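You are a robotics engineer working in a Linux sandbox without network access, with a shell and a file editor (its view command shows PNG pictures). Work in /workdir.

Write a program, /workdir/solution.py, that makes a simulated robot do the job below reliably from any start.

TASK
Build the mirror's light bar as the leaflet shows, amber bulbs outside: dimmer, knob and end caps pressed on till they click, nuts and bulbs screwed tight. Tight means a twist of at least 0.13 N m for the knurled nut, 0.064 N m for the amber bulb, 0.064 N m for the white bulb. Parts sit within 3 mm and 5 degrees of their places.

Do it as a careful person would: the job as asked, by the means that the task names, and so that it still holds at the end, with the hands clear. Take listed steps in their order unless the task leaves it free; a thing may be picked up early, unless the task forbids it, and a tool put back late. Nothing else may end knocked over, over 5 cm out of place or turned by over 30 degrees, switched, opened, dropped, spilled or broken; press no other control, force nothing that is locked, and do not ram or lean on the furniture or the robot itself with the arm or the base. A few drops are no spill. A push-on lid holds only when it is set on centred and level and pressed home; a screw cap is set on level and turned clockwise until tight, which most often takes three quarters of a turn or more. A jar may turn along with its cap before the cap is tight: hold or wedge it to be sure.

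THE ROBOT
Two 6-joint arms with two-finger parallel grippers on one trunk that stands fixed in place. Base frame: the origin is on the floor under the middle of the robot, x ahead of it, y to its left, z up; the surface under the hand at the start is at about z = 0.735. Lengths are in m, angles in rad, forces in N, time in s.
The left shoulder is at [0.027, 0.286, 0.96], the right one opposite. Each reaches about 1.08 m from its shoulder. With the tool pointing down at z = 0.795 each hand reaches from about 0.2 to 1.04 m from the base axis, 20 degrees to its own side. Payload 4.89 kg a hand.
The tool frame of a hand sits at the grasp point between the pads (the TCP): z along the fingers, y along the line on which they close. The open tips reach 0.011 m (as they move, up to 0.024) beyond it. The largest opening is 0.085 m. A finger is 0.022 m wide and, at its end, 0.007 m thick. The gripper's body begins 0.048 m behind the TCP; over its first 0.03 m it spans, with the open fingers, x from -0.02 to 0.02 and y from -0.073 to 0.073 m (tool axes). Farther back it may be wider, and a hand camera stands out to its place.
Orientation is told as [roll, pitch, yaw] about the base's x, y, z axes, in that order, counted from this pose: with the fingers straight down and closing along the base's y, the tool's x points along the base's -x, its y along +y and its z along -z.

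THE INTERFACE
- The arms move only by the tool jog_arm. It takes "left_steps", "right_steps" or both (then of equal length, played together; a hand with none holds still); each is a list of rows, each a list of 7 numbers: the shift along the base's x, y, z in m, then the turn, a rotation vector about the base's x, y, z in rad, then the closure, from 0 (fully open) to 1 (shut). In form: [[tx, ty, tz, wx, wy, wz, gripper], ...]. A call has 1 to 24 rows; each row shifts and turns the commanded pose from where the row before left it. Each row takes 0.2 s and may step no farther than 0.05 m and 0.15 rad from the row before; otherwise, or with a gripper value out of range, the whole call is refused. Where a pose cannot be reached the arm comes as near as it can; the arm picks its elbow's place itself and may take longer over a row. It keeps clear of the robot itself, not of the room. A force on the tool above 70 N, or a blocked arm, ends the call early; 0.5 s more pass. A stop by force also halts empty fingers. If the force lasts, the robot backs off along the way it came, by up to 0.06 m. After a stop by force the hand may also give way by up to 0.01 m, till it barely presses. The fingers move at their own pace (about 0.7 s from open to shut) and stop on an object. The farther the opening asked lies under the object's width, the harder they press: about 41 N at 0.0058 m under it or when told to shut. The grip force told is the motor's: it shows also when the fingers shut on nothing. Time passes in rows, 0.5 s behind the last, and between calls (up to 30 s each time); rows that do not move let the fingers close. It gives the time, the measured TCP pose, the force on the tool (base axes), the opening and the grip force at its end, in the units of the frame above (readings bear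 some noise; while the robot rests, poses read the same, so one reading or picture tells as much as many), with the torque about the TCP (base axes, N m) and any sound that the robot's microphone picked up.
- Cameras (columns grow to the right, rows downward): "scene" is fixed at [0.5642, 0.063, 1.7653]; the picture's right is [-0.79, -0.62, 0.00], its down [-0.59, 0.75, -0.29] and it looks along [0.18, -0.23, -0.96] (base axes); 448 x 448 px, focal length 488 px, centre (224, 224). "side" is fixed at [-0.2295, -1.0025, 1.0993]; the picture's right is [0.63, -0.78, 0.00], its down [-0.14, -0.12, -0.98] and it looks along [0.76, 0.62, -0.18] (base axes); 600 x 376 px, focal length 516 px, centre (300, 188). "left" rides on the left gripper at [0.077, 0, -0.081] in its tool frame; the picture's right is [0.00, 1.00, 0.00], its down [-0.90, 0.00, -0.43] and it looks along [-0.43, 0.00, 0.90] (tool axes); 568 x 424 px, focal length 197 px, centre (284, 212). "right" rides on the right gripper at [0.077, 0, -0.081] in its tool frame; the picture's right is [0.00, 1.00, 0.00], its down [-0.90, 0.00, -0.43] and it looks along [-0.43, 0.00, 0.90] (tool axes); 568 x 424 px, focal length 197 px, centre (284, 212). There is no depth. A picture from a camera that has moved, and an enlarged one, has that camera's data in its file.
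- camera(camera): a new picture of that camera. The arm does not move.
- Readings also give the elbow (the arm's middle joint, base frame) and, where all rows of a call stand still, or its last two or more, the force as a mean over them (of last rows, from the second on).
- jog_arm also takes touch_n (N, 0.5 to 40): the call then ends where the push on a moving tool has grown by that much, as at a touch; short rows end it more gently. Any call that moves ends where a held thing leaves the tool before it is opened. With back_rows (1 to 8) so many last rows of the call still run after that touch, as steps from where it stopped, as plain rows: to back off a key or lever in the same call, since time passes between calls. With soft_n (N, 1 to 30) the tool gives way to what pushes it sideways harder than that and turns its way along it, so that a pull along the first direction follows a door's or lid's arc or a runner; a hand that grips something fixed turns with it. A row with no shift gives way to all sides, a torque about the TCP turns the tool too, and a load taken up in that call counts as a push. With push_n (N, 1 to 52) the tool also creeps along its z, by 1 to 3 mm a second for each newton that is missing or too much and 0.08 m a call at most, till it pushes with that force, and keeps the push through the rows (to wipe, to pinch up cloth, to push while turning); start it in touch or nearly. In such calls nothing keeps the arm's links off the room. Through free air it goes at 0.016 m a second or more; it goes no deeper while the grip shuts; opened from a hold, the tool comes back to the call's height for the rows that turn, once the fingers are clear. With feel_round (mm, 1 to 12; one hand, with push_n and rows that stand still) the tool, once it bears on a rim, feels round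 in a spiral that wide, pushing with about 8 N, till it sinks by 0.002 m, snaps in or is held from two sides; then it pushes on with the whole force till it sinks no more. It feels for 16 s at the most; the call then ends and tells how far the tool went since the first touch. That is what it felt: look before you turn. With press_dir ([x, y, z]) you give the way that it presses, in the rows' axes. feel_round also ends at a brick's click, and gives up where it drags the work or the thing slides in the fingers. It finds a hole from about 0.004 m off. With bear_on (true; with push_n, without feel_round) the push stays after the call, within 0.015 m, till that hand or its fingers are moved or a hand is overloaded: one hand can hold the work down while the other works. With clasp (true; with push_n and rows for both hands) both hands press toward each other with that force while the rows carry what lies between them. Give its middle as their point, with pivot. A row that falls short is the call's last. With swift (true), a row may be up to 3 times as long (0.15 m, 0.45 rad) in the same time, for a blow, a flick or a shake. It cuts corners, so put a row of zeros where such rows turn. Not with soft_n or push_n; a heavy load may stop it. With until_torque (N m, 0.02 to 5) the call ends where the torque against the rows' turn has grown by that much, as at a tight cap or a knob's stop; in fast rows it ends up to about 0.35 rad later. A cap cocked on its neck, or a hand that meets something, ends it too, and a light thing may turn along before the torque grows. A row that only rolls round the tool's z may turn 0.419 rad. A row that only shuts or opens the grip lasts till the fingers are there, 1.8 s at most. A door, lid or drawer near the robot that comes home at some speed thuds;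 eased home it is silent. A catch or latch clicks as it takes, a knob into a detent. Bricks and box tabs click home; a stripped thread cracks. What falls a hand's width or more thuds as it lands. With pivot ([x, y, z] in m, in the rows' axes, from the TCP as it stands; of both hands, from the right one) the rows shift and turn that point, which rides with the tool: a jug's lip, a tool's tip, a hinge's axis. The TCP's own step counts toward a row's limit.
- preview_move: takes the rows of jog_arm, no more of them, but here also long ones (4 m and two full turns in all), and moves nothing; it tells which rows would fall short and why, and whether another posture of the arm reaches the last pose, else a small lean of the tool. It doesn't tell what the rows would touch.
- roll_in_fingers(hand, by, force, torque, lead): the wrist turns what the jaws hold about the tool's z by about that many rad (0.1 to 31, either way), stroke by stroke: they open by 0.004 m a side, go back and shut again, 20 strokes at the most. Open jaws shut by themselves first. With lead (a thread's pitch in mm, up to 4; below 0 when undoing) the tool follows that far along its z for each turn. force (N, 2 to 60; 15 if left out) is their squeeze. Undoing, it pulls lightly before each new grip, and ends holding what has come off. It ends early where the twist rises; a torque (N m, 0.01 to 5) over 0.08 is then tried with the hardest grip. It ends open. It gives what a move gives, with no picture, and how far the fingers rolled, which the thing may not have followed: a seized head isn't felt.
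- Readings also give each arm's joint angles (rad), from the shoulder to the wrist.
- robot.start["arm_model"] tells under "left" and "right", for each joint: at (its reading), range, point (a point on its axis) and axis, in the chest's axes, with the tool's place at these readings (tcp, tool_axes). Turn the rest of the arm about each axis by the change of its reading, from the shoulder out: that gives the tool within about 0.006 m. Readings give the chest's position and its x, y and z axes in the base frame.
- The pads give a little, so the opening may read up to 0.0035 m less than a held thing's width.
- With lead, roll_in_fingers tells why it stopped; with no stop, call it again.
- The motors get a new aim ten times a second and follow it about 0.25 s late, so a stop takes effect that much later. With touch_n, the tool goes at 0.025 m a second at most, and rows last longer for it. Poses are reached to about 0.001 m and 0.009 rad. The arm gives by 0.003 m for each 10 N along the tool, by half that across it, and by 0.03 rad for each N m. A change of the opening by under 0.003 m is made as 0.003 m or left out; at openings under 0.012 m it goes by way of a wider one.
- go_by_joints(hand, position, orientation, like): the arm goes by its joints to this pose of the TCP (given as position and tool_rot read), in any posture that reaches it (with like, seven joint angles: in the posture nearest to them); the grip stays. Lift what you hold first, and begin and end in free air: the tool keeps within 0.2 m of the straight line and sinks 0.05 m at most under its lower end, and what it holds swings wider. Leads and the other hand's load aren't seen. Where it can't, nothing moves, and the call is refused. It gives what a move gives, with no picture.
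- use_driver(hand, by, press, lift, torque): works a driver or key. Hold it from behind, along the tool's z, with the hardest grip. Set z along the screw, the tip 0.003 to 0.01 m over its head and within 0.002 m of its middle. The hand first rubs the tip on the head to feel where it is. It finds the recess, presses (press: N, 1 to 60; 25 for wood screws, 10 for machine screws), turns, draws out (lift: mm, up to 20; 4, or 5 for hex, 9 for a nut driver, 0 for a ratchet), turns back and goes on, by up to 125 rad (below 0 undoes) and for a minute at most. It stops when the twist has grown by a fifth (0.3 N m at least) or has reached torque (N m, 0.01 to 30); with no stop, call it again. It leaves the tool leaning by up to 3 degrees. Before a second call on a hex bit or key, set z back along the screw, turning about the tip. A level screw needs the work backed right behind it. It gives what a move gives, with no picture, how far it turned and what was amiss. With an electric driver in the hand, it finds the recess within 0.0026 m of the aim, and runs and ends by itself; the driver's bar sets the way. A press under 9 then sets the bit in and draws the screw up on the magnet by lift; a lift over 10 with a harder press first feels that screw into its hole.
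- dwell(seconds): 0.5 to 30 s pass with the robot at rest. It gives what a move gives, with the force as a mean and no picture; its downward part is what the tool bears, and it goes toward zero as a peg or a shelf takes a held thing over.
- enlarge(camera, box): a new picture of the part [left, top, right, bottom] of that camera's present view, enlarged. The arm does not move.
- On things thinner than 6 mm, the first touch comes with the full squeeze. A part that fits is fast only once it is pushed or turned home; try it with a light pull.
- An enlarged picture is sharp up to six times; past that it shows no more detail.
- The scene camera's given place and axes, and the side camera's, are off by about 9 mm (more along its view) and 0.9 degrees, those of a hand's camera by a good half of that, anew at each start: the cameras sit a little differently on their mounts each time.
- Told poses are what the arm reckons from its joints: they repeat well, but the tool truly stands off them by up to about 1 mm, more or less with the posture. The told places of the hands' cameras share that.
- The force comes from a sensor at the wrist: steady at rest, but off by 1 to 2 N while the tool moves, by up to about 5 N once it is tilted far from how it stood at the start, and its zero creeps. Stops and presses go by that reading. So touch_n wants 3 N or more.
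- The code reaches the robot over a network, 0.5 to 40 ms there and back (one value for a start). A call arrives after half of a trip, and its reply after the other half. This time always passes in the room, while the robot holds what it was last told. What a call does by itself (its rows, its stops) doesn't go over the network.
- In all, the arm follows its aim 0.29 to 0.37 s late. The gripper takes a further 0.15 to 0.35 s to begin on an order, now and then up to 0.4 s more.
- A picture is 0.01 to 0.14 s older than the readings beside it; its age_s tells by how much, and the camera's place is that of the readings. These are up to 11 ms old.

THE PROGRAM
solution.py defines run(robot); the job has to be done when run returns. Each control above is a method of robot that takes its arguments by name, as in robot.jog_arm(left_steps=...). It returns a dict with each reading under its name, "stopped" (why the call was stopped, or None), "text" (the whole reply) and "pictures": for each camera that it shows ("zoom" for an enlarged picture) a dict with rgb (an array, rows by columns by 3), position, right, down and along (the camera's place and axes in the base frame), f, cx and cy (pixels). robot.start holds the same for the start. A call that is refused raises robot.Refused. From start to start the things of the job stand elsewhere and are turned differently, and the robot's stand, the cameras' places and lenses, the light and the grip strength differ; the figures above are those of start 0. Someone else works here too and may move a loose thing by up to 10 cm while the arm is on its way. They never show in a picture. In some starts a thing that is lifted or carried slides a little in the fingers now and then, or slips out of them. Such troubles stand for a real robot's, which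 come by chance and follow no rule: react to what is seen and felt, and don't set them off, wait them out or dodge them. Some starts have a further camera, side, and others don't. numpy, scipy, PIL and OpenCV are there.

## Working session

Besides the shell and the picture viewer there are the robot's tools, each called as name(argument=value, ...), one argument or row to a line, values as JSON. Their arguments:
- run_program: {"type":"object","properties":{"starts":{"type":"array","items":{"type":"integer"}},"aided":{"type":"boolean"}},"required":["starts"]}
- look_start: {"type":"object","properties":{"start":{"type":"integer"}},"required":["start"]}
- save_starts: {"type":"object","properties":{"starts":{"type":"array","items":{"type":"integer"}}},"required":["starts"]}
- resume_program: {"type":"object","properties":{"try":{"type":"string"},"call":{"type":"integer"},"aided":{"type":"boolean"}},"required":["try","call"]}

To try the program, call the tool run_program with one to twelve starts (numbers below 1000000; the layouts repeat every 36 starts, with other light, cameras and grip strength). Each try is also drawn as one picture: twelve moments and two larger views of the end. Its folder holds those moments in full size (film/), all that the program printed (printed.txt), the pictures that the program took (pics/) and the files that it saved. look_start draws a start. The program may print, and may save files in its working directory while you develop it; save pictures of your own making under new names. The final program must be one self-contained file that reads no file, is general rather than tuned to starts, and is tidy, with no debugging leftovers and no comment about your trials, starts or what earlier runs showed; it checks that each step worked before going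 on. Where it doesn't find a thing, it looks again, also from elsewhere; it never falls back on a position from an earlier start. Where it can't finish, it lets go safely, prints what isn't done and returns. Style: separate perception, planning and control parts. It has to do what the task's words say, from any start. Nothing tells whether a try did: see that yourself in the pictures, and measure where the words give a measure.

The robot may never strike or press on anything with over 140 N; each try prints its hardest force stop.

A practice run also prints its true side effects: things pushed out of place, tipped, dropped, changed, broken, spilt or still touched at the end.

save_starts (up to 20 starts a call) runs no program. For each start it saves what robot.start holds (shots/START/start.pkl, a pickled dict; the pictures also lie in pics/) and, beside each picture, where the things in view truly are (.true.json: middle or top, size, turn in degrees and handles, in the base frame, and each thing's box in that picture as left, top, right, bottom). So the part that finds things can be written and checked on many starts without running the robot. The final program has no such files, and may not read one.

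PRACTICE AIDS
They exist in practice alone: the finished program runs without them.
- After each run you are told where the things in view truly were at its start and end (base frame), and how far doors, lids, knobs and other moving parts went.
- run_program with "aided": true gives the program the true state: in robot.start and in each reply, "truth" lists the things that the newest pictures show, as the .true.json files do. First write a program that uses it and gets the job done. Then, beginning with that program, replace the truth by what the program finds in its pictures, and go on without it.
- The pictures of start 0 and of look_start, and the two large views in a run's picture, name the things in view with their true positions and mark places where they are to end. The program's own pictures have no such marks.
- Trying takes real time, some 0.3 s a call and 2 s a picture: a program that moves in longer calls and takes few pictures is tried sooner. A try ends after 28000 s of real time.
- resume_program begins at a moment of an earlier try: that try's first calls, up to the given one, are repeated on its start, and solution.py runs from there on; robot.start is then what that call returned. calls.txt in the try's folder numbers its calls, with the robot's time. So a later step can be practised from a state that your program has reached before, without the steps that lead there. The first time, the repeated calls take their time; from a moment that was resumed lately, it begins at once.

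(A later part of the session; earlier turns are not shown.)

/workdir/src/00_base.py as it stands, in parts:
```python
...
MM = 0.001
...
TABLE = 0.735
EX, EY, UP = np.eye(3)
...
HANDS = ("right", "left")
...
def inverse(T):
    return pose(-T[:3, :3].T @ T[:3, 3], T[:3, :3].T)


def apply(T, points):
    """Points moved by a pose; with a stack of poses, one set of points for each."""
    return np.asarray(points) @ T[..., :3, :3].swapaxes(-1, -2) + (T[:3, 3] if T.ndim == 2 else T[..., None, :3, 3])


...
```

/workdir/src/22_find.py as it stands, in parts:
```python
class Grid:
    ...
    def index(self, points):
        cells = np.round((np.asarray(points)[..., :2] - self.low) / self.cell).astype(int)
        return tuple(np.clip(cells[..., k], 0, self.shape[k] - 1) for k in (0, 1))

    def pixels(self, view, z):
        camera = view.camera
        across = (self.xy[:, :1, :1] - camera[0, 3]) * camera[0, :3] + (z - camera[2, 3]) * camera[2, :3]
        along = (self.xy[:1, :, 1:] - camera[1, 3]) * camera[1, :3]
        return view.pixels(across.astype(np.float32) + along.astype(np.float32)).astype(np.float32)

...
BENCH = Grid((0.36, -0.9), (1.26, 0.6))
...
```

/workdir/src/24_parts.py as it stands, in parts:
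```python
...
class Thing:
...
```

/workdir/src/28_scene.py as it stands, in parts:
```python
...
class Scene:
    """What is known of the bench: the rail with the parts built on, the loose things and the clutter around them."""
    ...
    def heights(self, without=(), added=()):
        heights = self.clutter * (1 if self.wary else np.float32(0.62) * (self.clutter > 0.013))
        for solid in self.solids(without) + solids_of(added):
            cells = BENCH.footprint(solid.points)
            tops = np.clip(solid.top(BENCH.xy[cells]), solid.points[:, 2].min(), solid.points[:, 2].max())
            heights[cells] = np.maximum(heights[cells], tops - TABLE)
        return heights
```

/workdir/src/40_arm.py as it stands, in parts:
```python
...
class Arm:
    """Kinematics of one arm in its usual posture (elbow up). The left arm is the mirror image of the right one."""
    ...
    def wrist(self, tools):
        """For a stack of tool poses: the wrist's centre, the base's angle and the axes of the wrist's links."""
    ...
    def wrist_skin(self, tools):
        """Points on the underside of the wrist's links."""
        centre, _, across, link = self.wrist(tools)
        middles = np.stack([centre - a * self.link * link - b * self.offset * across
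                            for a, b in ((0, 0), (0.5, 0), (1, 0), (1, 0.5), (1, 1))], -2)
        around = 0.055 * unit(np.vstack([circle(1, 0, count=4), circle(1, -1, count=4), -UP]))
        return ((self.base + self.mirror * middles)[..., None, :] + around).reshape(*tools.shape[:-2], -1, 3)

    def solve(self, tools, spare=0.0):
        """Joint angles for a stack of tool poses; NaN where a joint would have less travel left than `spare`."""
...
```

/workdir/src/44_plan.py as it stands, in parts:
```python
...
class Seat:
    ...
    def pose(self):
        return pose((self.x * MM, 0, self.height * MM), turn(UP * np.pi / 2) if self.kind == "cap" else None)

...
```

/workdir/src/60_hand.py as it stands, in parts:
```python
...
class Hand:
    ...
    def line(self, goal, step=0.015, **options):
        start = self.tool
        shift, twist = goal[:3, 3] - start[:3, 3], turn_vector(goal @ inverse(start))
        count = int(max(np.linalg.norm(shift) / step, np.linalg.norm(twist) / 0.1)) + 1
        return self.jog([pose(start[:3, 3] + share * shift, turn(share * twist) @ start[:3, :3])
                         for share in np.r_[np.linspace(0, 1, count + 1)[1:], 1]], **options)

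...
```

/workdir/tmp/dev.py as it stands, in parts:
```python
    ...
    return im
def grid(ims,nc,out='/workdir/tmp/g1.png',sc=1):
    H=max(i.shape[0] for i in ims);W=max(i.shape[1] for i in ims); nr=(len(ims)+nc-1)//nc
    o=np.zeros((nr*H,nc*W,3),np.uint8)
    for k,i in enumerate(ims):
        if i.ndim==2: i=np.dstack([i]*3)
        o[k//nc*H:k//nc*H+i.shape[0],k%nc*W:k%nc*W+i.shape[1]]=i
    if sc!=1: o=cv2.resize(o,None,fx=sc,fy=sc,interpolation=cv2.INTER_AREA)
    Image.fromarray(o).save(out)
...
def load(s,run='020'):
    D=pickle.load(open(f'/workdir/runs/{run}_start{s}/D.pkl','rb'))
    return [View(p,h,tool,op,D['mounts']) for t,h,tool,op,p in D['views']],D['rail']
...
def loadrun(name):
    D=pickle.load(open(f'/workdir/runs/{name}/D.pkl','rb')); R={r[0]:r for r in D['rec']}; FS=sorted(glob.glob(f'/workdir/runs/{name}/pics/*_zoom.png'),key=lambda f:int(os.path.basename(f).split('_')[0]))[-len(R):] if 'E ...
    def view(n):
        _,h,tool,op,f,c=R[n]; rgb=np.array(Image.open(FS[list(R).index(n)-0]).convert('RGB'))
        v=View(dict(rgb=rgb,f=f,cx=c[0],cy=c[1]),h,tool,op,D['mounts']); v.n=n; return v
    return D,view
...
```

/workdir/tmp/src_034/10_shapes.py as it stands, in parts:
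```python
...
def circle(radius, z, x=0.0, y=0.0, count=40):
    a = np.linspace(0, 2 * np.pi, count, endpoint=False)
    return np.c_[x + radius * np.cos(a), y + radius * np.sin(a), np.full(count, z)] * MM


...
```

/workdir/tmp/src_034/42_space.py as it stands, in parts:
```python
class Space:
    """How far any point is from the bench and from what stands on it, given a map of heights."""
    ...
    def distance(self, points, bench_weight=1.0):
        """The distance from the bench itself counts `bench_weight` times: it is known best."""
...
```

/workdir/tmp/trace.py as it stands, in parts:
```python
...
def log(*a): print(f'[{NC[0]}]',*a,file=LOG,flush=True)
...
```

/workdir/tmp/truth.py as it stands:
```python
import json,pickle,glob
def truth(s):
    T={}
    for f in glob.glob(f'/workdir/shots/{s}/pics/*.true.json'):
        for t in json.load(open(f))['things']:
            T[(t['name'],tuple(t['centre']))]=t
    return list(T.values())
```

```bash
cd /workdir && cat dev.sh build.sh tmp/sum.sh tmp/lg.sh; cat tmp/e5.py; cat tmp/e3.py; cat tmp/p1.py; ls tmp | head -100; ls
```

```text
#!/bin/bash
# usage: dev.sh [try call] ; env STEPS=n limits the leaflet, MS=most setbacks
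cd /workdir; cat src/*.py tmp/trace.py > solution.py
python3 - "$@" >> solution.py <<'PY'
import sys,pickle,zlib,os
if len(sys.argv)>2:
    D=pickle.load(open(f'runs/{sys.argv[1]}/D.pkl','rb')); n=int(sys.argv[2]); st=dict(D['states'][n],n=n,mounts=D['mounts'])
    s=int(sys.argv[1].split('start')[1]); z=pickle.load(open(f'shots/{s%36}/start.pkl','rb')); st['start']={k:z[k] for k in('arm_model','chest position')}
    print(f'RESUME="{zlib.compress(pickle.dumps(st)).hex()}"')
else: print('RESUME=None')
if os.environ.get('STEPS'): print(f'del LEAFLET[{os.environ["STEPS"]}:]')
if os.environ.get('MS'): print(f'MOST_SETBACKS={os.environ["MS"]}')
PY
python3 -m py_compile solution.py && wc -l solution.py
#!/bin/bash
# usage: build.sh [main file]
cd /workdir; cat src/[0-8]*.py ${1:-src/90_main.py} > solution.py; python3 -m py_compile solution.py && wc -l solution.py
#!/bin/bash
# anomalies only
for d in /workdir/runs/$1_start*; do n=$(basename $d); echo "== $n"; /workdir/tmp/lg.sh $n | grep -E "SETBACK|SURVEY|END|inserted False|feel_round|pop|thud|crack|rail False|STRAY|push_n.: 42|{} " | cut -c1-${2:-130}; done
#!/bin/bash
# lg.sh run [from] [to]
sed -e "s/{'touch_n': 4.0}/t/" -e "s/{'by'.*}/roll/" -e 's/  */ /g' -e 's/-0\. /0 /g' -e 's/\[ /[/g' /workdir/runs/$1/log.txt | awk -F'[][]' -v a=${2:-0} -v b=${3:-99999} '$2>=a && $2<=b' | cut -c1-190
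exec(open('/workdir/tmp/dev.py').read())
for run,n,z in (('036_start56',201,37.2),('036_start87',64,48.3),('024_start14',554,30.3)):
    D=pickle.load(open(f'runs/{run}/D.pkl','rb')); r=[r for r in D['rec'] if r[0]<n][-1]; T=r[2].copy(); T[2,3]=TABLE+z*MM
    s=int(run.split('start')[1]); st=pickle.load(open(f'shots/{s%36}/start.pkl','rb')); arm=Arm(st,r[1]); q=arm.solve(T)
    swing,lift,elbow=q[:3]; ahead=np.array([np.cos(swing),np.sin(swing),0]); across=np.cross(UP,ahead)
    E=arm.upper*(np.sin(lift)*ahead+np.cos(lift)*UP); W=E+arm.fore*(np.sin(lift+elbow)*ahead+np.cos(lift+elbow)*UP)
    c,_,ac,link=arm.wrist(T); w=lambda p:(arm.base+arm.mirror*p-TABLE*UP).round(3)
    print(run,r[1],'tcp',T[:3,3].round(3),'z',T[:3,2].round(2),'q',q.round(2),'\n elbow',w(E),'fore end',w(W),'w1',w(c-arm.link*link),'w2',w(c),'base',arm.base.round(3),arm.upper,arm.fore,arm.offset,arm.link,arm.tool)
    k=max(k for k in D['states'] if k<=n); print([(a[0],a[1][:2,3].round(3).tolist()) for a in D['states'][k]['loose'] if np.linalg.norm(a[1][:2,3]-w(W)[:2])<0.25], D['states'][k]['rail'][:2,3])
import glob,re,collections,sys
import numpy as np
rows=[]
for f in sorted(glob.glob('runs/02[6-9]_start*/log.txt')+glob.glob('runs/0[3-9]*_start*/log.txt')):
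    if len(sys.argv)>1 and not any(a in f for a in sys.argv[1:]): continue
    for blk in open(f).read().split(' MOVE ')[1:]:
        head=blk.split('\n')[0]
        if not re.search(r'-> the \w+ bulb',head) or 'inserted' not in blk: continue
        pre=blk.split('inserted')[0]; num=lambda s:np.array(re.findall(r'-?\d+\.?\d*',s),float)
        fe=num(re.findall(r'feel err (\[.*?\])',pre)[-1]); ins=num(re.search(r'inserted \w+ (\[.*?\])',blk).group(1))
        tilt=re.search(r'tilt (\d+),(\d+)',head).groups(); n=re.findall(r'\[(\d+)\]\s+inserted',blk)[0]
        sb=re.findall(r'SETBACK (.*)',blk.split('SURVEY')[0])
        rows.append((f[5:-8],n,tilt,fe[2],np.hypot(*ins[:2]),ins[2],pre.count("'push_n'"),'feel_round' in pre,blk.count('inserted'),sb))
print(len(rows),'first touch hist',np.histogram([r[3] for r in rows],[-5,1,3,5,7,9,11,13,15,20])[0],'lateral pct',np.percentile([r[4] for r in rows],[50,90,99]).round(1),'z',np.percentile([r[5] for r in rows],[1,10,50,90,99]).round(1))
print(collections.Counter(r[2][1] for r in rows))
for r in rows:
    if r[3]>7 or r[6] or r[9] or r[4]>1.5: print(*[round(x,1) if isinstance(x,float) else x for x in r])
exec(open('/workdir/tmp/dev.py').read())
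def job(s):
    views,sc=load3(s); sc.clutter,sc.firm=pickle.load(open('tmp/maps.pkl','rb'))[s]
    for t in sc.loose: t.pose=right_way_up(views,t,sc.solids([t])).pose
    del views
    st=pickle.load(open(f'shots/{s}/start.pkl','rb')); arms={h:Arm(st,h) for h in HANDS}; out=[]; T0=time.time()
    for step in LEAFLET:
        seats=list(step)
        for k in range(14):
            if not seats: break
            m=next_move(arms,sc,seats,0)
            if m is None: out.append(f'FAIL{[x.kind for x in seats]}'); break
            th=m.thing; tp=th.pose@m.grasp; tq=m.goal@m.grasp
            tl=lambda T:f'{angle_between(T[:3,2],-UP)/DEG:.0f}'
            if m.cost>3 or not m.seat: out.append(th.kind[:3]+f':{m.hand[0].upper()}{m.cost:.1f}'+(f'({tl(tp)},{tl(tq)})' if tl(tp)+tl(tq)!='00' else '')+('n' if m.opening-m.width<0.01 else '')+(f'skew{np.linalg.norm(turn_vector(m.askew))/DEG:.0f}' if m.opening==FULL_OPENING else '')+('' if m.seat else f'pull{gap(m.goal,th.pose):.2f}' if m.pulled else '>'))
            if m.seat: seats.remove(m.seat); sc.loose.remove(th); sc.built.append(Thing(th.kind,m.seat.pose))
            else: th.pose=m.goal
    return f'{s} {time.time()-T0:.0f}s '+' '.join(out)
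import multiprocessing as mp
cv2.setNumThreads(1)
for r in mp.Pool(2).imap(job,list(map(int,sys.argv[1:])) or SET): print(r,flush=True)
P.pkl
a1.py
b1.py
b2.py
b3.py
b4.py
ba.py
c1.py
c2.py
c3.py
c4.py
cal.pkl
d1.py
d2.py
d3.py
d4.py
d5.py
d6.py
dev.py
dims.py
dims2.py
e.py
e1.py
e2.py
e3.py
e4.py
e5.py
ed.py
ends.py
explib.py
found.pkl
g1.png
g2.png
g3.png
geo.py
grid.py
h1.py
h2.py
h3.py
h4.py
heldbulbs.pkl
ims.pkl
k1.py
k2.py
k3.py
k4.py
k5.py
k6.py
k7.py
k8.py
k9.py
lab1.py
leaf.png
lg.sh
m1.py
m2.py
m3.py
m4.py
m5.py
m6.py
m7.py
m8.py
m_collect.py
m_scene0.png
m_scene1.png
m_scene2.png
maps.pkl
mem.py
mm.py
mont.py
mounts.pkl
p1.py
p2.py
p3.py
p4.py
p5.py
p6.py
p7.py
p8.py
r1.py
r2.py
r3.py
s1.py
s2.py
s3.py
showD.py
src_022
src_024
src_026
src_028
src_034
sum.sh
t_ik.py
trace.py
truth.py
v.py
vis0.py
xlib.py
__pycache__
build.sh
dev.sh
pics
runs
shots
solution.py
src
start0
tmp
```

```bash
cd /workdir && cat tmp/trace.py; python3 tmp/e5.py; tmp/lg.sh 036_start56 190 206; ls runs/036_start56 runs/036_start56/film; python3 - <<'E'
import pickle
st=pickle.load(open('/workdir/shots/20/start.pkl','rb'))
import numpy as np
np.set_printoptions(precision=4,suppress=True)
for k,v in st['arm_model']['left'].items(): print(k,np.array(v))
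E
```

```text
import pickle, time
np.set_printoptions(precision=2,suppress=True,linewidth=170)
LOG=open('log.txt','w'); T0=time.time(); NC=[0]; REC=[]; JOB=[None]
def log(*a): print(f'[{NC[0]}]',*a,file=LOG,flush=True)
def _wrap(cls,name,before=None,after=None):
    f=getattr(cls,name) if not isinstance(cls,dict) else cls[name]
    def g(*a,**k):
        if before: before(*a,**k)
        r=f(*a,**k)
        if after: after(r,*a,**k)
        return r
    if isinstance(cls,dict): cls[name]=g
    else: setattr(cls,name,g)
def d6(A,B): return np.r_[(A[:3,3]-B[:3,3])/MM,turn_vector(A@inverse(B))/DEG].round(1)
def _mv(r,link,control,**k):
    NC[0]+=1; rep=link.reply; h=k.get('hand') or ('left' if 'left_steps' in k else 'right')
    opt={a:b for a,b in k.items() if 'steps' not in a and a not in('hand','press_dir')}
    if r or opt or rep.get('heard'):
        log('   ',h[0],opt,'z',round((rep[h+'_position'][2]-TABLE)/MM,1),'F',np.round(rep[h+'_wrist_force'],1),'op',rep[h+'_opening'],rep.get('heard') or '',(r or '').replace('the force on the tool changed by as much as was asked','TOUCH').split('): ')[-1].split(';')[0],*[f'{a}={b}' for a,b in rep.items() if not a.startswith(('left','right','chest')) and a not in('t','text','stopped','pictures','heard','truth')])
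_wrap(Link,'move',after=_mv)
def _lk(v,hand,*a,**k):
    NC[0]+=1; v.n=NC[0]; REC.append((v.n,v.hand,v.tool,v.opening,v.f,v.centre+.5))
_wrap(Hand,'look',after=_lk)
G=globals(); EV=[]
def _fh(r,view,kind,held):
    log('  held',kind,'fit',np.r_[r[1].x[:3]/MM,r[1].x[3:]/DEG].round(1),f'sup {r[1].support:.2f} n {r[1].count}','spread',np.r_[r[1].spread[:3]/MM,r[1].spread[3:]/DEG].round(1)); EV.append(('held',view.n,kind,held))
_wrap(G,'find_held',after=_fh)
LASTFIT=[None]
_wrap(G,'fit_on_bench',after=lambda r,*a,**k: LASTFIT.__setitem__(0,r[1]))
def _fr(r,lo,views,screens=(),near=None):
    f=LASTFIT[0]; log('  rail',r,(f.x[:3]/MM).round(1),round(f.x[5]/DEG,2),f'sup {f.support:.2f} n {f.count}',(f.spread[:2]/MM).round(2)); EV.append(('rail',views[-1].n,lo.scene.rail,[(t.kind,t.pose) for t in lo.scene.built]))
_wrap(Lookout,'follow_rail',after=_fr)
INS=[False]
def _rp(r,views,guess,*a,**k):
    if len(views)==1: log('  part',guess.kind,d6(r.pose,guess.pose),f'merit {r.merit:.2f} sup {LASTFIT[0] and LASTFIT[0].support:.2f}'); EV.append(('part',views[0].n,guess.kind,guess.pose,r.pose))
_wrap(G,'refit_around',after=_rp)
_wrap(G,'find_on_axis',after=lambda r,views,kind,place,*a: log('  seated?',d6(r.pose,place),f'{r.merit:.2f}'))
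def _co(f,m):
    tl=lambda T:f'{angle_between(T[:3,2],-UP)/DEG:.0f}'
    log(f'MOVE {time.time()-T0:.0f}s {m.thing.kind} {m.hand} at {m.thing.middle[:2].round(3).tolist()} tilt {tl(m.thing.pose@m.grasp)},{tl(m.goal@m.grasp)} cost {m.cost:.1f} ->',m.seat or ('pull' if m.pulled else m.goal[:2,3].round(3).tolist()))
_wrap(Fitter,'carry_out',before=_co)
_wrap(Hand,'grip',before=lambda h,m: log('  grip err',d6(h.tool,m.thing.pose@m.grasp)),after=lambda r,h,m: log('  opening',round((h.opening-m.width)/MM,1),'force',h.reading('grasp_force')))
def _ft(r,h,goal): log('    feel err',d6(h.tool,goal))
_wrap(Hand,'feel_to',after=_ft)
_wrap(Hand,'push',after=lambda r,h,*a,**k: log('    eased z',round((h.tool[2,3]-TABLE)/MM,1),h.reading('wrist_force').round(1)))
_wrap(Fitter,'insert',after=lambda r,f,h,seat,goal: log('  inserted',r,d6(h.tool@h.held,f.scene.rail@goal)))
_wrap(G,'find_stray',after=lambda r,v,k,*a: log('  STRAY',k,r and (r.middle.round(4).tolist(),r.pose[:3,2].round(2).tolist(),round(float(r.merit),2))))

def _sv(r,lo,wanted,seats):
    sc=lo.scene; log(f'SURVEY {time.time()-T0:.0f}s',sc.rail[:2,3].round(4).tolist(),round(heading(sc.rail[:,0])/DEG,1),len(wanted),len(sc.loose)-1,' '.join(f'{t.kind[:3]}:{t.merit:.2f}' for t in sc.loose))
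_wrap(Lookout,'survey',after=_sv)
def _dump():
    j=JOB[0]; pickle.dump(dict(rec=REC,ev=EV,mounts=j.hands['left'].link.mounts,states=STATES),open('D.pkl','wb'))
STATES={}
def _adv(j,seats,setbacks):
    sc=j.scene; JOB[0]=j
    if not any(h.move for h in j.hands.values()):
        STATES[NC[0]]=dict(rail=sc.rail,built=[(t.kind,t.pose) for t in sc.built],loose=[(t.kind,t.pose,t.merit,t.evidence) for t in sc.loose],maps=MAPS(sc),open=[(s.kind,s.x) for s in j.open_seats],asked={n:h.asked for n,h in j.hands.items()},doubt=j.in_doubt)
    _dump()
import zlib
_MC={}
def MAPS(sc):
    if id(sc.firm) not in _MC: _MC[id(sc.firm)]=(sc.firm,zlib.compress(pickle.dumps((sc.clutter,sc.firm))))
    return _MC[id(sc.firm)][1]
_wrap(Job,'advance',before=_adv)
_A=Job.advance
def _adv2(*a):
    try: return _A(*a)
    except Setback: raise
    except Exception:
        import traceback; log('SETBACK GLITCH',traceback.format_exc().replace('\n',' | ')); raise
Job.advance=_adv2
_S=Setback.__init__
def _si(self,*a): _S(self,*a); log('SETBACK',*a)
Setback.__init__=_si
_run=run
def run(robot):
    if RESUME:
        st=pickle.loads(zlib.decompress(bytes.fromhex(RESUME))); robot.start.setdefault('arm_model',st['start']['arm_model']); robot.start.setdefault('chest position',st['start']['chest position']); NC[0]=st['n']
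        def init(r,j,robot):
            sc=j.scene; sc.rail=st['rail']; sc.built=[Thing(*a) for a in st['built']]; sc.loose=[Thing(*a) for a in st['loose']]; sc.clutter,sc.firm=pickle.loads(zlib.decompress(st['maps']))
            j.open_seats=[s for s in j.open_seats if (s.kind,s.x) in st['open']]; j.in_doubt=st['doubt']; j.lookout.calibrated=True
            for n,h in j.hands.items(): h.asked=st['asked'][n]
            h.link.mounts.update(st['mounts'])
        _wrap(Job,'__init__',after=init)
    try: _run(robot)
    finally:
        if JOB[0]: _dump()
        log(f'END {time.time()-T0:.0f}s')
036_start56 left tcp [0.828 0.024 0.772] z [ 0.68 -0.19 -0.71] q [0.33 1.04 1.42 3.23 1.62 0.05] 
 elbow [0.405 0.3   0.442] fore end [0.641 0.219 0.139] w1 [0.597 0.092 0.139] w2 [0.664 0.069 0.209] base [0.06 0.42 0.96] 0.42496166601141416 0.3920428652451323 0.13402442602920134 0.10005223138129181 0.2420446888524064
[('rack', [0.694, 0.137]), ('amber bulb', [0.654, 0.137]), ('white bulb', [0.574, 0.138]), ('rosette', [0.573, 0.061])] [ 0.7225 -0.2018]
036_start87 right tcp [0.676 0.04  0.783] z [ 0.7   0.   -0.71] q [0.59 0.91 1.66 3.26 1.97 0.45] 
 elbow [ 0.339 -0.233  0.485] fore end [ 0.516 -0.114  0.156] w1 [ 0.441 -0.003  0.156] w2 [0.505 0.04  0.22 ] base [ 0.06 -0.42  0.96] 0.42501451547768615 0.3919559274923814 0.13404161486523894 0.10003922763874315 0.24203851159230252
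[('nut', [0.68, -0.235]), ('rosette', [0.69, -0.12]), ('rosette', [0.758, -0.134]), ('rosette', [0.726, -0.025]), ('dimmer', [0.68, 0.046])] [ 0.8499 -0.1692]
024_start14 left tcp [0.944 0.236 0.765] z [ 0.68 -0.18 -0.71] q [0.01 1.1  1.28 3.15 1.39 2.96] 
 elbow [0.439 0.417 0.417] fore end [0.708 0.415 0.132] w1 [0.707 0.281 0.132] w2 [0.779 0.28  0.202] base [0.06 0.42 0.96] 0.4250262199484071 0.39205679399300875 0.13397578445782796 0.09991342035252701 0.2420310878984459
[('rack', [0.695, 0.237]), ('white bulb', [0.784, 0.192])] [ 0.7093 -0.0555]
[192] part cap [0.1 -0.8 -0.1 0 0. 1. ] merit 0.57 sup 0.48
[194] l t z 24.2 F [-1.7 0.6 -1.5] op 0.072 
[194] feel err [0.6 0.1 0. -0.1 0 0.1]
[194] grip err [0.6 0.1 0. -0.1 0 0.1]
[195] opening 0.0 force 35.4
[199] held cap fit [-0.6 0 -0.1 -0.1 2.3 0. ] sup 0.89 n 86 spread [0.7 0.4 0.2 0.4 1.2 0.6]
[201] l t z 37.2 F [0.2 2.8 0.1] op 0.058 the arm was blocked (forearm on something outside) the left forearm leant on something, up to 79 N= hardest press of base, trunk or arm so far=78 N 
[201] feel err [4.3 -3.1 17.9 0. -0.9 0 ]
[201] SETBACK the place for the cap is taken
[204] held cap fit [0.6 0 3.9 0.1 1.1 0.5] sup 0.94 n 89 spread [0.2 0.5 1.2 0.6 1.3 0.3]
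[206] l t z 24.9 F [-1.2 -1.9 0.5] op 0.058 hardest press of base, trunk or arm so far=78 N stops so far=1
[206] feel err [0.8 0.2 0.5 -0.1 -0.1 0.1]
runs/036_start56:
D.pkl
calls.txt
film
film.png
log.txt
pics
printed.txt
solution.py

runs/036_start56/film:
00_0s.png
01_39s.png
02_67s.png
03_146s.png
04_209s.png
05_404s.png
06_555s.png
07_807s.png
08_1122s.png
09_1525s.png
10_1792s.png
11_2077s.png
at [0.3323 0.1951 0.     1.6026 1.7982 1.5704 0.333 ]
range [[-2.9671  2.9671]
 [-1.6581  1.9548]
 [ 0.      0.    ]
 [ 0.0349  2.8623]
 [-1.1519  4.7648]
 [-2.9671  2.9671]
 [-3.0543  3.0543]]
point [[0.06   0.42   0.    ]
 [0.015  0.2896 0.    ]
 [0.015  0.2896 0.    ]
 [0.1356 0.3865 0.4169]
 [0.4967 0.2619 0.3287]
 [0.4552 0.1418 0.3287]
 [0.5498 0.1091 0.2288]]
axis [[ 0.      0.     -1.    ]
 [ 0.3263  0.9453  0.    ]
 [ 0.      0.      0.    ]
 [ 0.3263  0.9453  0.    ]
 [-0.3263 -0.9453  0.    ]
 [ 0.9453 -0.3263  0.0004]
 [-0.0003  0.0005  1.    ]]
slides [False False False False False False False]
tcp [0.5498 0.1091 0.0867]
tool_axes [[-1.     -0.0006 -0.0003]
 [-0.0006  1.     -0.0005]
 [ 0.0003 -0.0005 -1.    ]]
```

```bash
cd /workdir && cat tmp/dev.py | head -40; sed -n 195,207p runs/036_start56/calls.txt | cut -c1-200; cat tmp/v.py; cat > tmp/e6.py <<'E'
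exec(open('/workdir/tmp/dev.py').read())
import zlib
from PIL import Image
out=[]
for run,n,z in (('036_start56',201,37.2),('024_start14',554,30.3)):
    D=pickle.load(open(f'runs/{run}/D.pkl','rb')); r=[r for r in D['rec'] if r[0]<n][-1]; T=r[2].copy(); T[2,3]=TABLE+z*MM
    s=int(run.split('start')[1]); st=pickle.load(open(f'shots/{s%36}/start.pkl','rb')); arm=Arm(st,r[1]); q=arm.solve(T)
    k=max(k for k in D['states'] if k<=n); S=D['states'][k]
    sc=Scene(); sc.rail=S['rail']; sc.built=[Thing(*a) for a in S['built']]; sc.loose=[Thing(*a) for a in S['loose']]; sc.clutter,sc.firm=pickle.loads(zlib.decompress(S['maps']))
    H=sc.heights(); sp=Space(H)
    print(run,'skin clearance',sp.distance(arm.wrist_skin(T)).min(), [(t.kind,t.pose[:3,3].round(3),t.pose[:3,2].round(2)) for t in sc.loose if 'bulb' in t.kind or t.kind=='rack'])
    swing,lift,elbow=q[:3]; ahead=np.array([np.cos(swing),np.sin(swing),0]); across=np.cross(UP,ahead)
    E=arm.upper*(np.sin(lift)*ahead+np.cos(lift)*UP); W=E+arm.fore*(np.sin(lift+elbow)*ahead+np.cos(lift+elbow)*UP)
    c,_,ac,link=arm.wrist(T); w=lambda p:(arm.base+arm.mirror*p)
    pts=[w(E),w(W),w(c-arm.link*link),w(c),T[:3,3]]
    for a,b in zip(pts,pts[1:]):
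        L=a+np.linspace(0,1,11)[:,None]*(b-a); print((sp.distance(L)*1000).round(0))
    im=cv2.applyColorMap(np.clip(H/0.18*255,0,255).astype(np.uint8),cv2.COLORMAP_JET)
    ij=[BENCH.index(p) for p in pts]
    for a,b in zip(ij,ij[1:]): cv2.line(im,(int(a[1]),int(a[0])),(int(b[1]),int(b[0])),(255,255,255),2)
    out.append(im[::-1,::-1])
    print(im.shape)
cv2.imwrite('tmp/g1.png',np.vstack(out))
E
python3 tmp/e6.py
```

```text
import glob,json,pickle,sys,os
from PIL import Image
for _f in sorted(glob.glob('/workdir/src/[0-8]*.py')): exec(compile(open(_f).read(),_f,'exec'))
np.set_printoptions(precision=4,suppress=True,linewidth=170)
TOOL_DOWN=np.diag([-1.,1,-1])
def toolof(st,h): return pose(st[h+'_position'],Rotation.from_euler('xyz',st[h+'_tool_rot']).as_matrix()@TOOL_DOWN)
def loadpic(f):
    p=json.load(open(f[:-4]+'.json')); p['rgb']=np.array(Image.open(f).convert('RGB')); return p
def camtool(p): return pose(p['position'],Rotation.from_matrix(np.array([p['right'],p['down'],p['along']]).T).as_matrix())@inverse(CAMERA_ON_TOOL)
def draw(view,items,scale=1,img=None,col=(255,0,255)):
    im=cv2.resize(view.rgb,None,fx=scale,fy=scale,interpolation=cv2.INTER_CUBIC) if img is None else img
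    for shape,T in items:
        tc=inverse(view.camera)@T
        P,n,t=visible_outline(view,shape,tc,[])
        for q in view.pixels(apply(tc,P)):
            q=np.round((q+0.5)*scale-0.5).astype(int)
            if 0<=q[0]<im.shape[1] and 0<=q[1]<im.shape[0]: im[q[1],q[0]]=col
    return im
def grid(ims,nc,out='/workdir/tmp/g1.png',sc=1):
    H=max(i.shape[0] for i in ims);W=max(i.shape[1] for i in ims); nr=(len(ims)+nc-1)//nc
    o=np.zeros((nr*H,nc*W,3),np.uint8)
    for k,i in enumerate(ims):
        if i.ndim==2: i=np.dstack([i]*3)
        o[k//nc*H:k//nc*H+i.shape[0],k%nc*W:k%nc*W+i.shape[1]]=i
    if sc!=1: o=cv2.resize(o,None,fx=sc,fy=sc,interpolation=cv2.INTER_AREA)
    Image.fromarray(o).save(out)
sys.path.insert(0,'/workdir/tmp')
from truth import truth
import time
def load(s,run='020'):
    D=pickle.load(open(f'/workdir/runs/{run}_start{s}/D.pkl','rb'))
    return [View(p,h,tool,op,D['mounts']) for t,h,tool,op,p in D['views']],D['rail']
SET=(0,5,9,10,12,15,16,21,26,32,33,34)
def mosaic(views,z,G=None):
    G=G or BENCH
    st=[]
    for v in views:
        px=G.pixels(v,TABLE+z); im=v.sample(v.smooth,px); m=v.sample(v.clear,px,nearest=True)>0
        im[~m]=np.nan; st.append(im)
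    import warnings
195 771.8 s jog_arm
196 773.5 s jog_arm
197 779.3 s jog_arm
198 780.6 s jog_arm
199 780.6 s enlarge
200 782.2 s jog_arm
201 783.7 s jog_arm
202 785.4 s jog_arm
203 791.5 s jog_arm
204 791.5 s enlarge
205 792.8 s jog_arm
206 794.5 s jog_arm
207 796.1 s jog_arm
exec(open('/workdir/tmp/dev.py').read())
D,view=loadrun(sys.argv[1]); ns=list(map(int,sys.argv[2:]))
grid([overlay(D,view(n)) for n in ns],3 if len(ns)>4 else 2,sc=0.85 if len(ns)>4 else 1)
036_start56 skin clearance 0.017881538322768824 [('rack', array([0.694, 0.137, 0.736]), array([-0., -0.,  1.])), ('amber bulb', array([0.654, 0.137, 0.801]), array([-0., -0.,  1.])), ('amber bulb', array([0.895, 0.121, 0.757]), array([0.91, 0.29, 0.28])), ('white bulb', array([ 0.602, -0.048,  0.757]), array([ 0.81, -0.51,  0.28])), ('white bulb', array([0.574, 0.138, 0.801]), array([-0., -0.,  1.]))]
[442. 411. 381. 351. 321. 290. 260. 230. 200. 167. 122.]
[122. 111. 100.  88.  82.  79.  78.  75.  75.  82.  89.]
[ 89. 101. 113. 122. 128. 135. 143. 150. 158. 167. 179.]
[179. 169. 162. 158. 140. 123. 106.  89.  72.  40.  18.]
(450, 750, 3)
024_start14 skin clearance 0.06614394033827323 [('rack', array([0.695, 0.237, 0.735]), array([-0., -0.,  1.])), ('white bulb', array([0.505, 0.233, 0.757]), array([0.1 , 0.95, 0.28])), ('white bulb', array([0.784, 0.192, 0.757]), array([ 0.92, -0.27,  0.28])), ('amber bulb', array([0.839, 0.178, 0.757]), array([-0.44, -0.85,  0.28])), ('amber bulb', array([0.956, 0.232, 0.757]), array([-0.96, -0.07,  0.28]))]
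[417. 389. 360. 332. 303. 275. 246. 218. 189. 160. 132.]
[132. 132. 131. 127. 128. 132. 132. 132. 132. 132. 127.]
[127. 134. 141. 148. 155. 162. 169. 176. 183. 190. 196.]
[196. 175. 154. 133. 110. 107.  99.  81.  58.  22.  -1.]
(450, 750, 3)
```

View /workdir/tmp/g1.png

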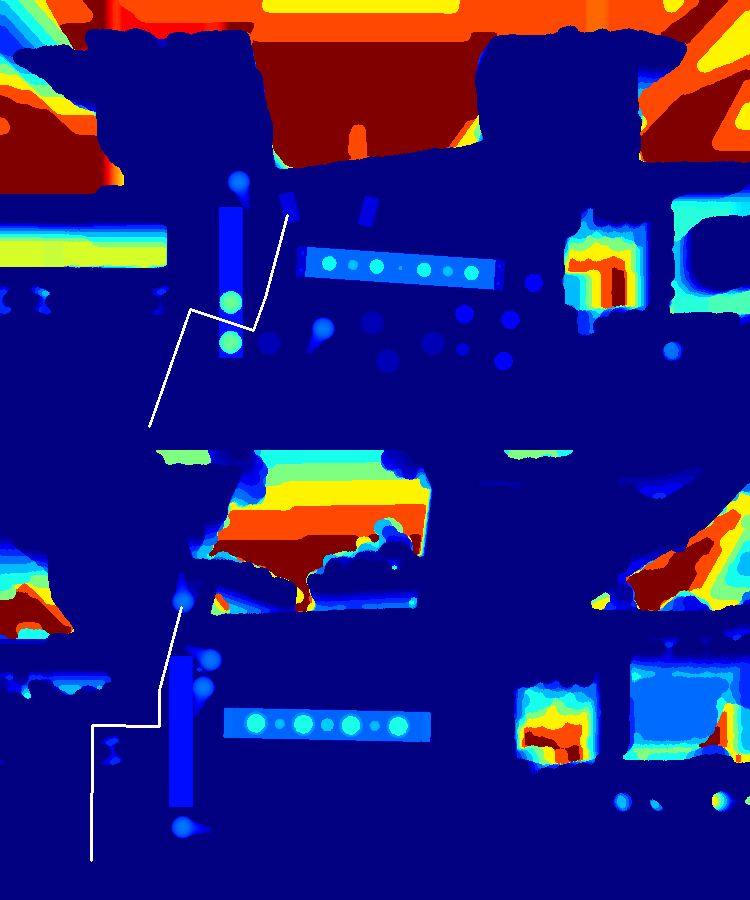

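View /workdir/runs/036_start56/film/04_209s.png

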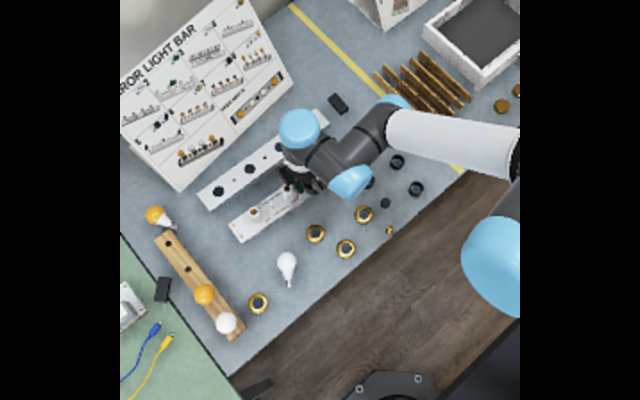

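```bash
cd /workdir && grep -l -E "leant|blocked" runs/*/log.txt runs/*/printed.txt 2>/dev/null; grep -h -E "leant|blocked" runs/*/log.txt | cut -c1-220; cat > tmp/e7.py <<'E'
exec(open('/workdir/tmp/dev.py').read())
rows=[]
for d in sorted(glob.glob('runs/0[2-9]*_start*')):
    try: D=pickle.load(open(d+'/D.pkl','rb')); rec=D['rec']; L=open(d+'/log.txt').read().split('\n')
    except Exception: continue
    s=int(d.split('start')[1]); st=pickle.load(open(f'shots/{s%36}/start.pkl','rb')); arms={h:Arm(st,h) for h in HANDS}
    xy=None; gripped=False
    for l in L:
        m=re.search(r'MOVE .* at \[(.*?), (.*?)\].*-> (.*)',l)
        if m: xy=np.array([float(m[1]),float(m[2])]); gripped=False
        if 'grip err' in l: gripped=True
        m=re.match(r"\[(\d+)\]\s+([lr]) \{'touch_n': 4.0\} z (\S+)",l)
        if not m: continue
        n=int(m[1]); h='left' if m[2]=='l' else 'right'
        r=[r for r in rec if r[0]<n and r[1]==h]
        if not r: continue
        T=r[-1][2].copy(); T[2,3]=TABLE+float(m[3])*MM
        if not gripped and xy is not None: T[:2,3]=xy
        arm=arms[h]; q=arm.solve(T)
        if not np.isfinite(q[0]): continue
        swing,lift,elbow=q[:3]; ahead=np.array([np.cos(swing),np.sin(swing),0])
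        E=arm.upper*(np.sin(lift)*ahead+np.cos(lift)*UP); f=np.sin(lift+elbow)*ahead+np.cos(lift+elbow)*UP; W=E+arm.fore*f
        w=arm.base+arm.mirror*W-TABLE*UP
        rows.append((w[2]+0.12*f[2]-0.045,w[2],f[2],d[5:],n,h,w[:2].round(2),'LEANT' if 'leant' in l else 'TOUCH' if 'TOUCH' in l else ''))
print(len(rows))
for r in sorted(rows,key=lambda r:r[0])[:30]: print(*[round(x,3) if isinstance(x,float) else x for x in r])
E
python3 tmp/e7.py
```

```text
runs/024_start14/log.txt
runs/036_start56/log.txt
[554]     l {'touch_n': 4.0} z 30.3 F [-2.   0.8  0.4] op 0.058   the left forearm leant on something, up to 14 N=
[201]     l {'touch_n': 4.0} z 37.2 F [0.2 2.8 0.1] op 0.058  the arm was blocked (forearm on something outside) the left forearm leant on something, up to 79 N= hardest press of base, trunk or arm so far=78 N stops so f
3035
-0.071 0.092 -0.982 033_start4 469 right [ 0.47 -0.33] TOUCH
-0.068 0.095 -0.981 033_start4 474 right [ 0.47 -0.33] 
-0.053 0.096 -0.869 027_start19 437 left [0.52 0.1 ] TOUCH
-0.053 0.107 -0.957 028_start27 393 right [ 0.48 -0.25] 
-0.053 0.089 -0.806 028_start29 418 left [0.61 0.14] TOUCH
-0.05 0.09 -0.792 026_start15 312 right [ 0.55 -0.03] 
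-0.047 0.106 -0.904 022_start1 574 right [ 0.56 -0.28] TOUCH
-0.046 0.107 -0.903 022_start1 579 right [ 0.56 -0.28] 
-0.046 0.11 -0.922 031_start1 446 right [ 0.55 -0.51] TOUCH
-0.045 0.111 -0.922 031_start1 451 right [ 0.55 -0.51] 
-0.04 0.124 -0.99 022_start4 207 right [ 0.41 -0.32] 
-0.04 0.125 -0.994 027_start19 183 right [ 0.39 -0.31] TOUCH
-0.04 0.125 -1.0 031_start30 153 right [ 0.36 -0.32] 
-0.039 0.125 -0.998 027_start23 44 right [ 0.39 -0.46] 
-0.039 0.125 -0.99 033_start4 219 right [ 0.41 -0.32] 
-0.039 0.126 -0.993 035_start65 44 right [ 0.42 -0.45] 
-0.038 0.125 -0.983 028_start24 188 right [ 0.3  -0.42] 
-0.038 0.124 -0.97 028_start29 140 right [ 0.45 -0.28] TOUCH
-0.037 0.126 -0.988 035_start70 305 right [ 0.43 -0.46] 
-0.037 0.127 -0.993 028_start29 44 right [ 0.42 -0.45] 
-0.037 0.128 -0.999 026_start21 257 left [0.38 0.46] TOUCH
-0.037 0.128 -0.998 021_start0 256 right [ 0.31 -0.55] 
-0.037 0.119 -0.923 034_start47 517 right [ 0.55 -0.36] TOUCH
-0.037 0.128 -0.998 025_start0 141 right [ 0.31 -0.55] 
-0.036 0.127 -0.983 033_start4 58 right [ 0.42 -0.27] 
-0.036 0.129 -0.997 024_start14 175 left [0.38 0.33] TOUCH
-0.036 0.125 -0.966 035_start65 152 right [ 0.46 -0.27] TOUCH
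-0.035 0.129 -0.987 033_start6 65 left [0.4  0.27] TOUCH
-0.034 0.126 -0.962 033_start9 44 right [ 0.47 -0.3 ] 
-0.034 0.125 -0.949 031_start30 66 left [0.46 0.22] TOUCH
```

```bash
cd /workdir && sed -i 's/^for r in sorted(rows,key=lambda r:r\[0\])\[:30\]/for r in sorted([r for r in rows if r[6][0]>0.57],key=lambda r:r[1])[:22]/' tmp/e7.py && python3 tmp/e7.py; tmp/lg.sh 024_start14 546 560; ls runs/024_start14/film; grep -E "^55[0-9] " runs/024_start14/calls.txt
```

```text
3035
-0.053 0.089 -0.806 028_start29 418 left [0.61 0.14] TOUCH
-0.019 0.095 -0.573 036_start56 589 left [ 0.59 -0.09] TOUCH
-0.018 0.097 -0.583 026_start10 543 left [ 0.64 -0.02] TOUCH
-0.019 0.1 -0.618 035_start44 465 left [ 0.62 -0.02] TOUCH
0.0 0.114 -0.572 026_start5 425 left [ 0.65 -0.01] TOUCH
-0.009 0.126 -0.75 027_start17 140 right [ 0.67 -0.6 ] 
-0.009 0.126 -0.756 036_start53 174 right [ 0.66 -0.61] 
0.042 0.127 -0.33 022_start1 203 left [0.83 0.22] 
-0.003 0.127 -0.714 035_start44 498 left [0.66 0.16] TOUCH
0.016 0.127 -0.558 034_start49 163 right [ 0.77 -0.24] 
0.046 0.129 -0.318 026_start21 251 left [0.84 0.27] 
0.045 0.129 -0.324 031_start1 170 left [0.83 0.22] 
0.015 0.131 -0.59 028_start27 174 left [0.72 0.13] 
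-0.001 0.131 -0.727 034_start69 168 right [ 0.71 -0.4 ] 
0.001 0.132 -0.713 024_start14 554 left [0.72 0.41] LEANT
0.017 0.132 -0.586 031_start27 226 left [0.72 0.13] 
-0.007 0.132 -0.789 031_start27 531 left [0.62 0.2 ] TOUCH
0.039 0.133 -0.404 036_start54 157 right [ 0.81 -0.2 ] 
0.028 0.137 -0.531 033_start8 533 left [ 0.62 -0.07] TOUCH
0.019 0.138 -0.618 036_start88 556 left [0.67 0.07] 
0.0 0.139 -0.779 034_start49 425 right [ 0.64 -0.23] TOUCH
0.001 0.139 -0.772 036_start56 201 left [0.64 0.22] LEANT
[547] rail True [0.2 -0.5 -0.8] 0.02 sup 1.00 n 362 [0.1 0.14]
[547] seated? [0.3 0.3 0.2 -0.2 0.1 0. ] 0.79
[547] MOVE 1579s amber bulb left at [0.952, 0.232] tilt 45,33 cost 1.7 -> the amber bulb at +142 mm
[552] part amber bulb [0.5 -0.2 0. 0 0 0.6] merit 0.59 sup 1.00
[554] l t z 30.3 F [-2. 0.8 0.4] op 0.058 the left forearm leant on something, up to 14 N=
[554] feel err [0.4 0. 2.4 -0.2 -0.4 -0.1]
[554] grip err [0.4 0. 2.4 -0.2 -0.4 -0.1]
[555] opening -2.0 force 18.5
[559] held amber bulb fit [1.8 0.2 -1.2 1.1 -0.6 -0.7] sup 0.93 n 136 spread [0.3 0.2 0.4 1.7 1.4 3.3]
[559] rail True [-0.1 1.4 -0.1] -0.01 sup 0.80 n 219 [0.19 0.14]
00_0s.png
01_44s.png
02_87s.png
03_145s.png
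04_209s.png
05_431s.png
06_631s.png
07_872s.png
08_1204s.png
09_1485s.png
10_1800s.png
11_2130s.png
550 1500.1 s jog_arm
551 1501.7 s jog_arm
552 1501.9 s enlarge
553 1504.0 s jog_arm
554 1506.8 s jog_arm
555 1508.6 s jog_arm
556 1510.0 s jog_arm
557 1516.2 s jog_arm
558 1520.6 s jog_arm
559 1521.0 s enlarge
```

View /workdir/runs/036_start56/film/07_807s.png

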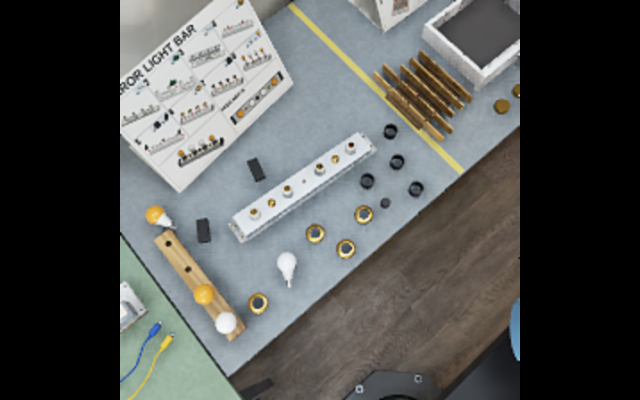

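```bash
cd /workdir && sed -n 40,80p tmp/dev.py; cat > tmp/e8.py <<'E'
exec(open('/workdir/tmp/dev.py').read())
ims=[]
for run,P in (('036_start56',(0.641,0.219)),('024_start14',(0.708,0.415))):
    D,view=loadrun(run)
    c=[r for r in D['rec'][:18] if r[1]=='left']
    c=sorted(c,key=lambda r:np.linalg.norm(r[2][:2,3]-P))[:2]
    for r in c:
        v=view(r[0]); im=v.rgb.copy()
        for z in np.arange(0,0.14,0.02):
            p=v.pixels(apply(inverse(v.camera),np.array([[*P,TABLE+z]])))[0]
            cv2.circle(im,(int(p[0]),int(p[1])),2,(255,0,255),-1)
        ims.append(im)
grid(ims,2)
E
python3 tmp/e8.py
```

```text
    import warnings
    with warnings.catch_warnings():
        warnings.simplefilter('ignore'); return np.nan_to_num(np.nanmedian(st,0)).astype(np.uint8)
def load2(s):
    views,_=load(s); m,k=pickle.load(open('/workdir/tmp/cal.pkl','rb'))[s]; views[0].mounts.update(m)
    return views,[Thing(*a) for a in k]
NAMES={'dimmer':'dimmer module','cap':'end cap','nut':'knurled nut','knob':'dimmer knob','sleeve':'lamp sleeve','rosette':'brass rosette','cover':'steel cover'}
WANT=['dimmer']+['nut','cap','amber bulb','white bulb']*2+['knob']+['rosette','sleeve']*4
def load3(s):
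    views,known=load2(s); F=pickle.load(open('/workdir/tmp/found.pkl','rb'))[s]
    sc=Scene(); sc.rail=known[0].pose; sc.loose=known[1:]+[Thing(*a) for a in F]
    return views,sc
def showmap(sc,H=None):
    H=sc.heights() if H is None else H
    im=cv2.applyColorMap(np.clip(np.sqrt(H/0.18)*255,0,255).astype(np.uint8),cv2.COLORMAP_TURBO)[...,::-1].copy()
    im[(H==0)&sc.firm]=(200,200,200); im[(H==0)&~sc.firm]=(90,90,90)
    return im[::-1,::-1].copy()
def loadrun(name):
    D=pickle.load(open(f'/workdir/runs/{name}/D.pkl','rb')); R={r[0]:r for r in D['rec']}; FS=sorted(glob.glob(f'/workdir/runs/{name}/pics/*_zoom.png'),key=lambda f:int(os.path.basename(f).split('_')[0]))[-len(R):] if 'END' in open(f'/workdir/runs/{name}/log.txt').read()[-30:] else None
    def view(n):
        _,h,tool,op,f,c=R[n]; rgb=np.array(Image.open(FS[list(R).index(n)-0]).convert('RGB'))
        v=View(dict(rgb=rgb,f=f,cx=c[0],cy=c[1]),h,tool,op,D['mounts']); v.n=n; return v
    return D,view
def overlay(D,v):
    im=v.rgb.copy()
    for e in D['ev']:
        if e[1]!=v.n: continue
        if e[0]=='rail':
            sc=Scene(); sc.rail=e[2]; sc.built=[Thing(*a) for a in e[3]]; im=draw(v,[(sc.rail_shape,sc.rail)],img=im)
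        if e[0]=='held': im=draw(v,[(SHAPES[e[2]],v.tool@e[3])],img=im,col=(0,255,0))
        if e[0]=='part': im=draw(v,[(SHAPES[e[2]],e[4])],img=im,col=(0,255,255))
    cv2.putText(im,str(v.n),(3,14),0,0.5,(255,0,0),2); return im
```

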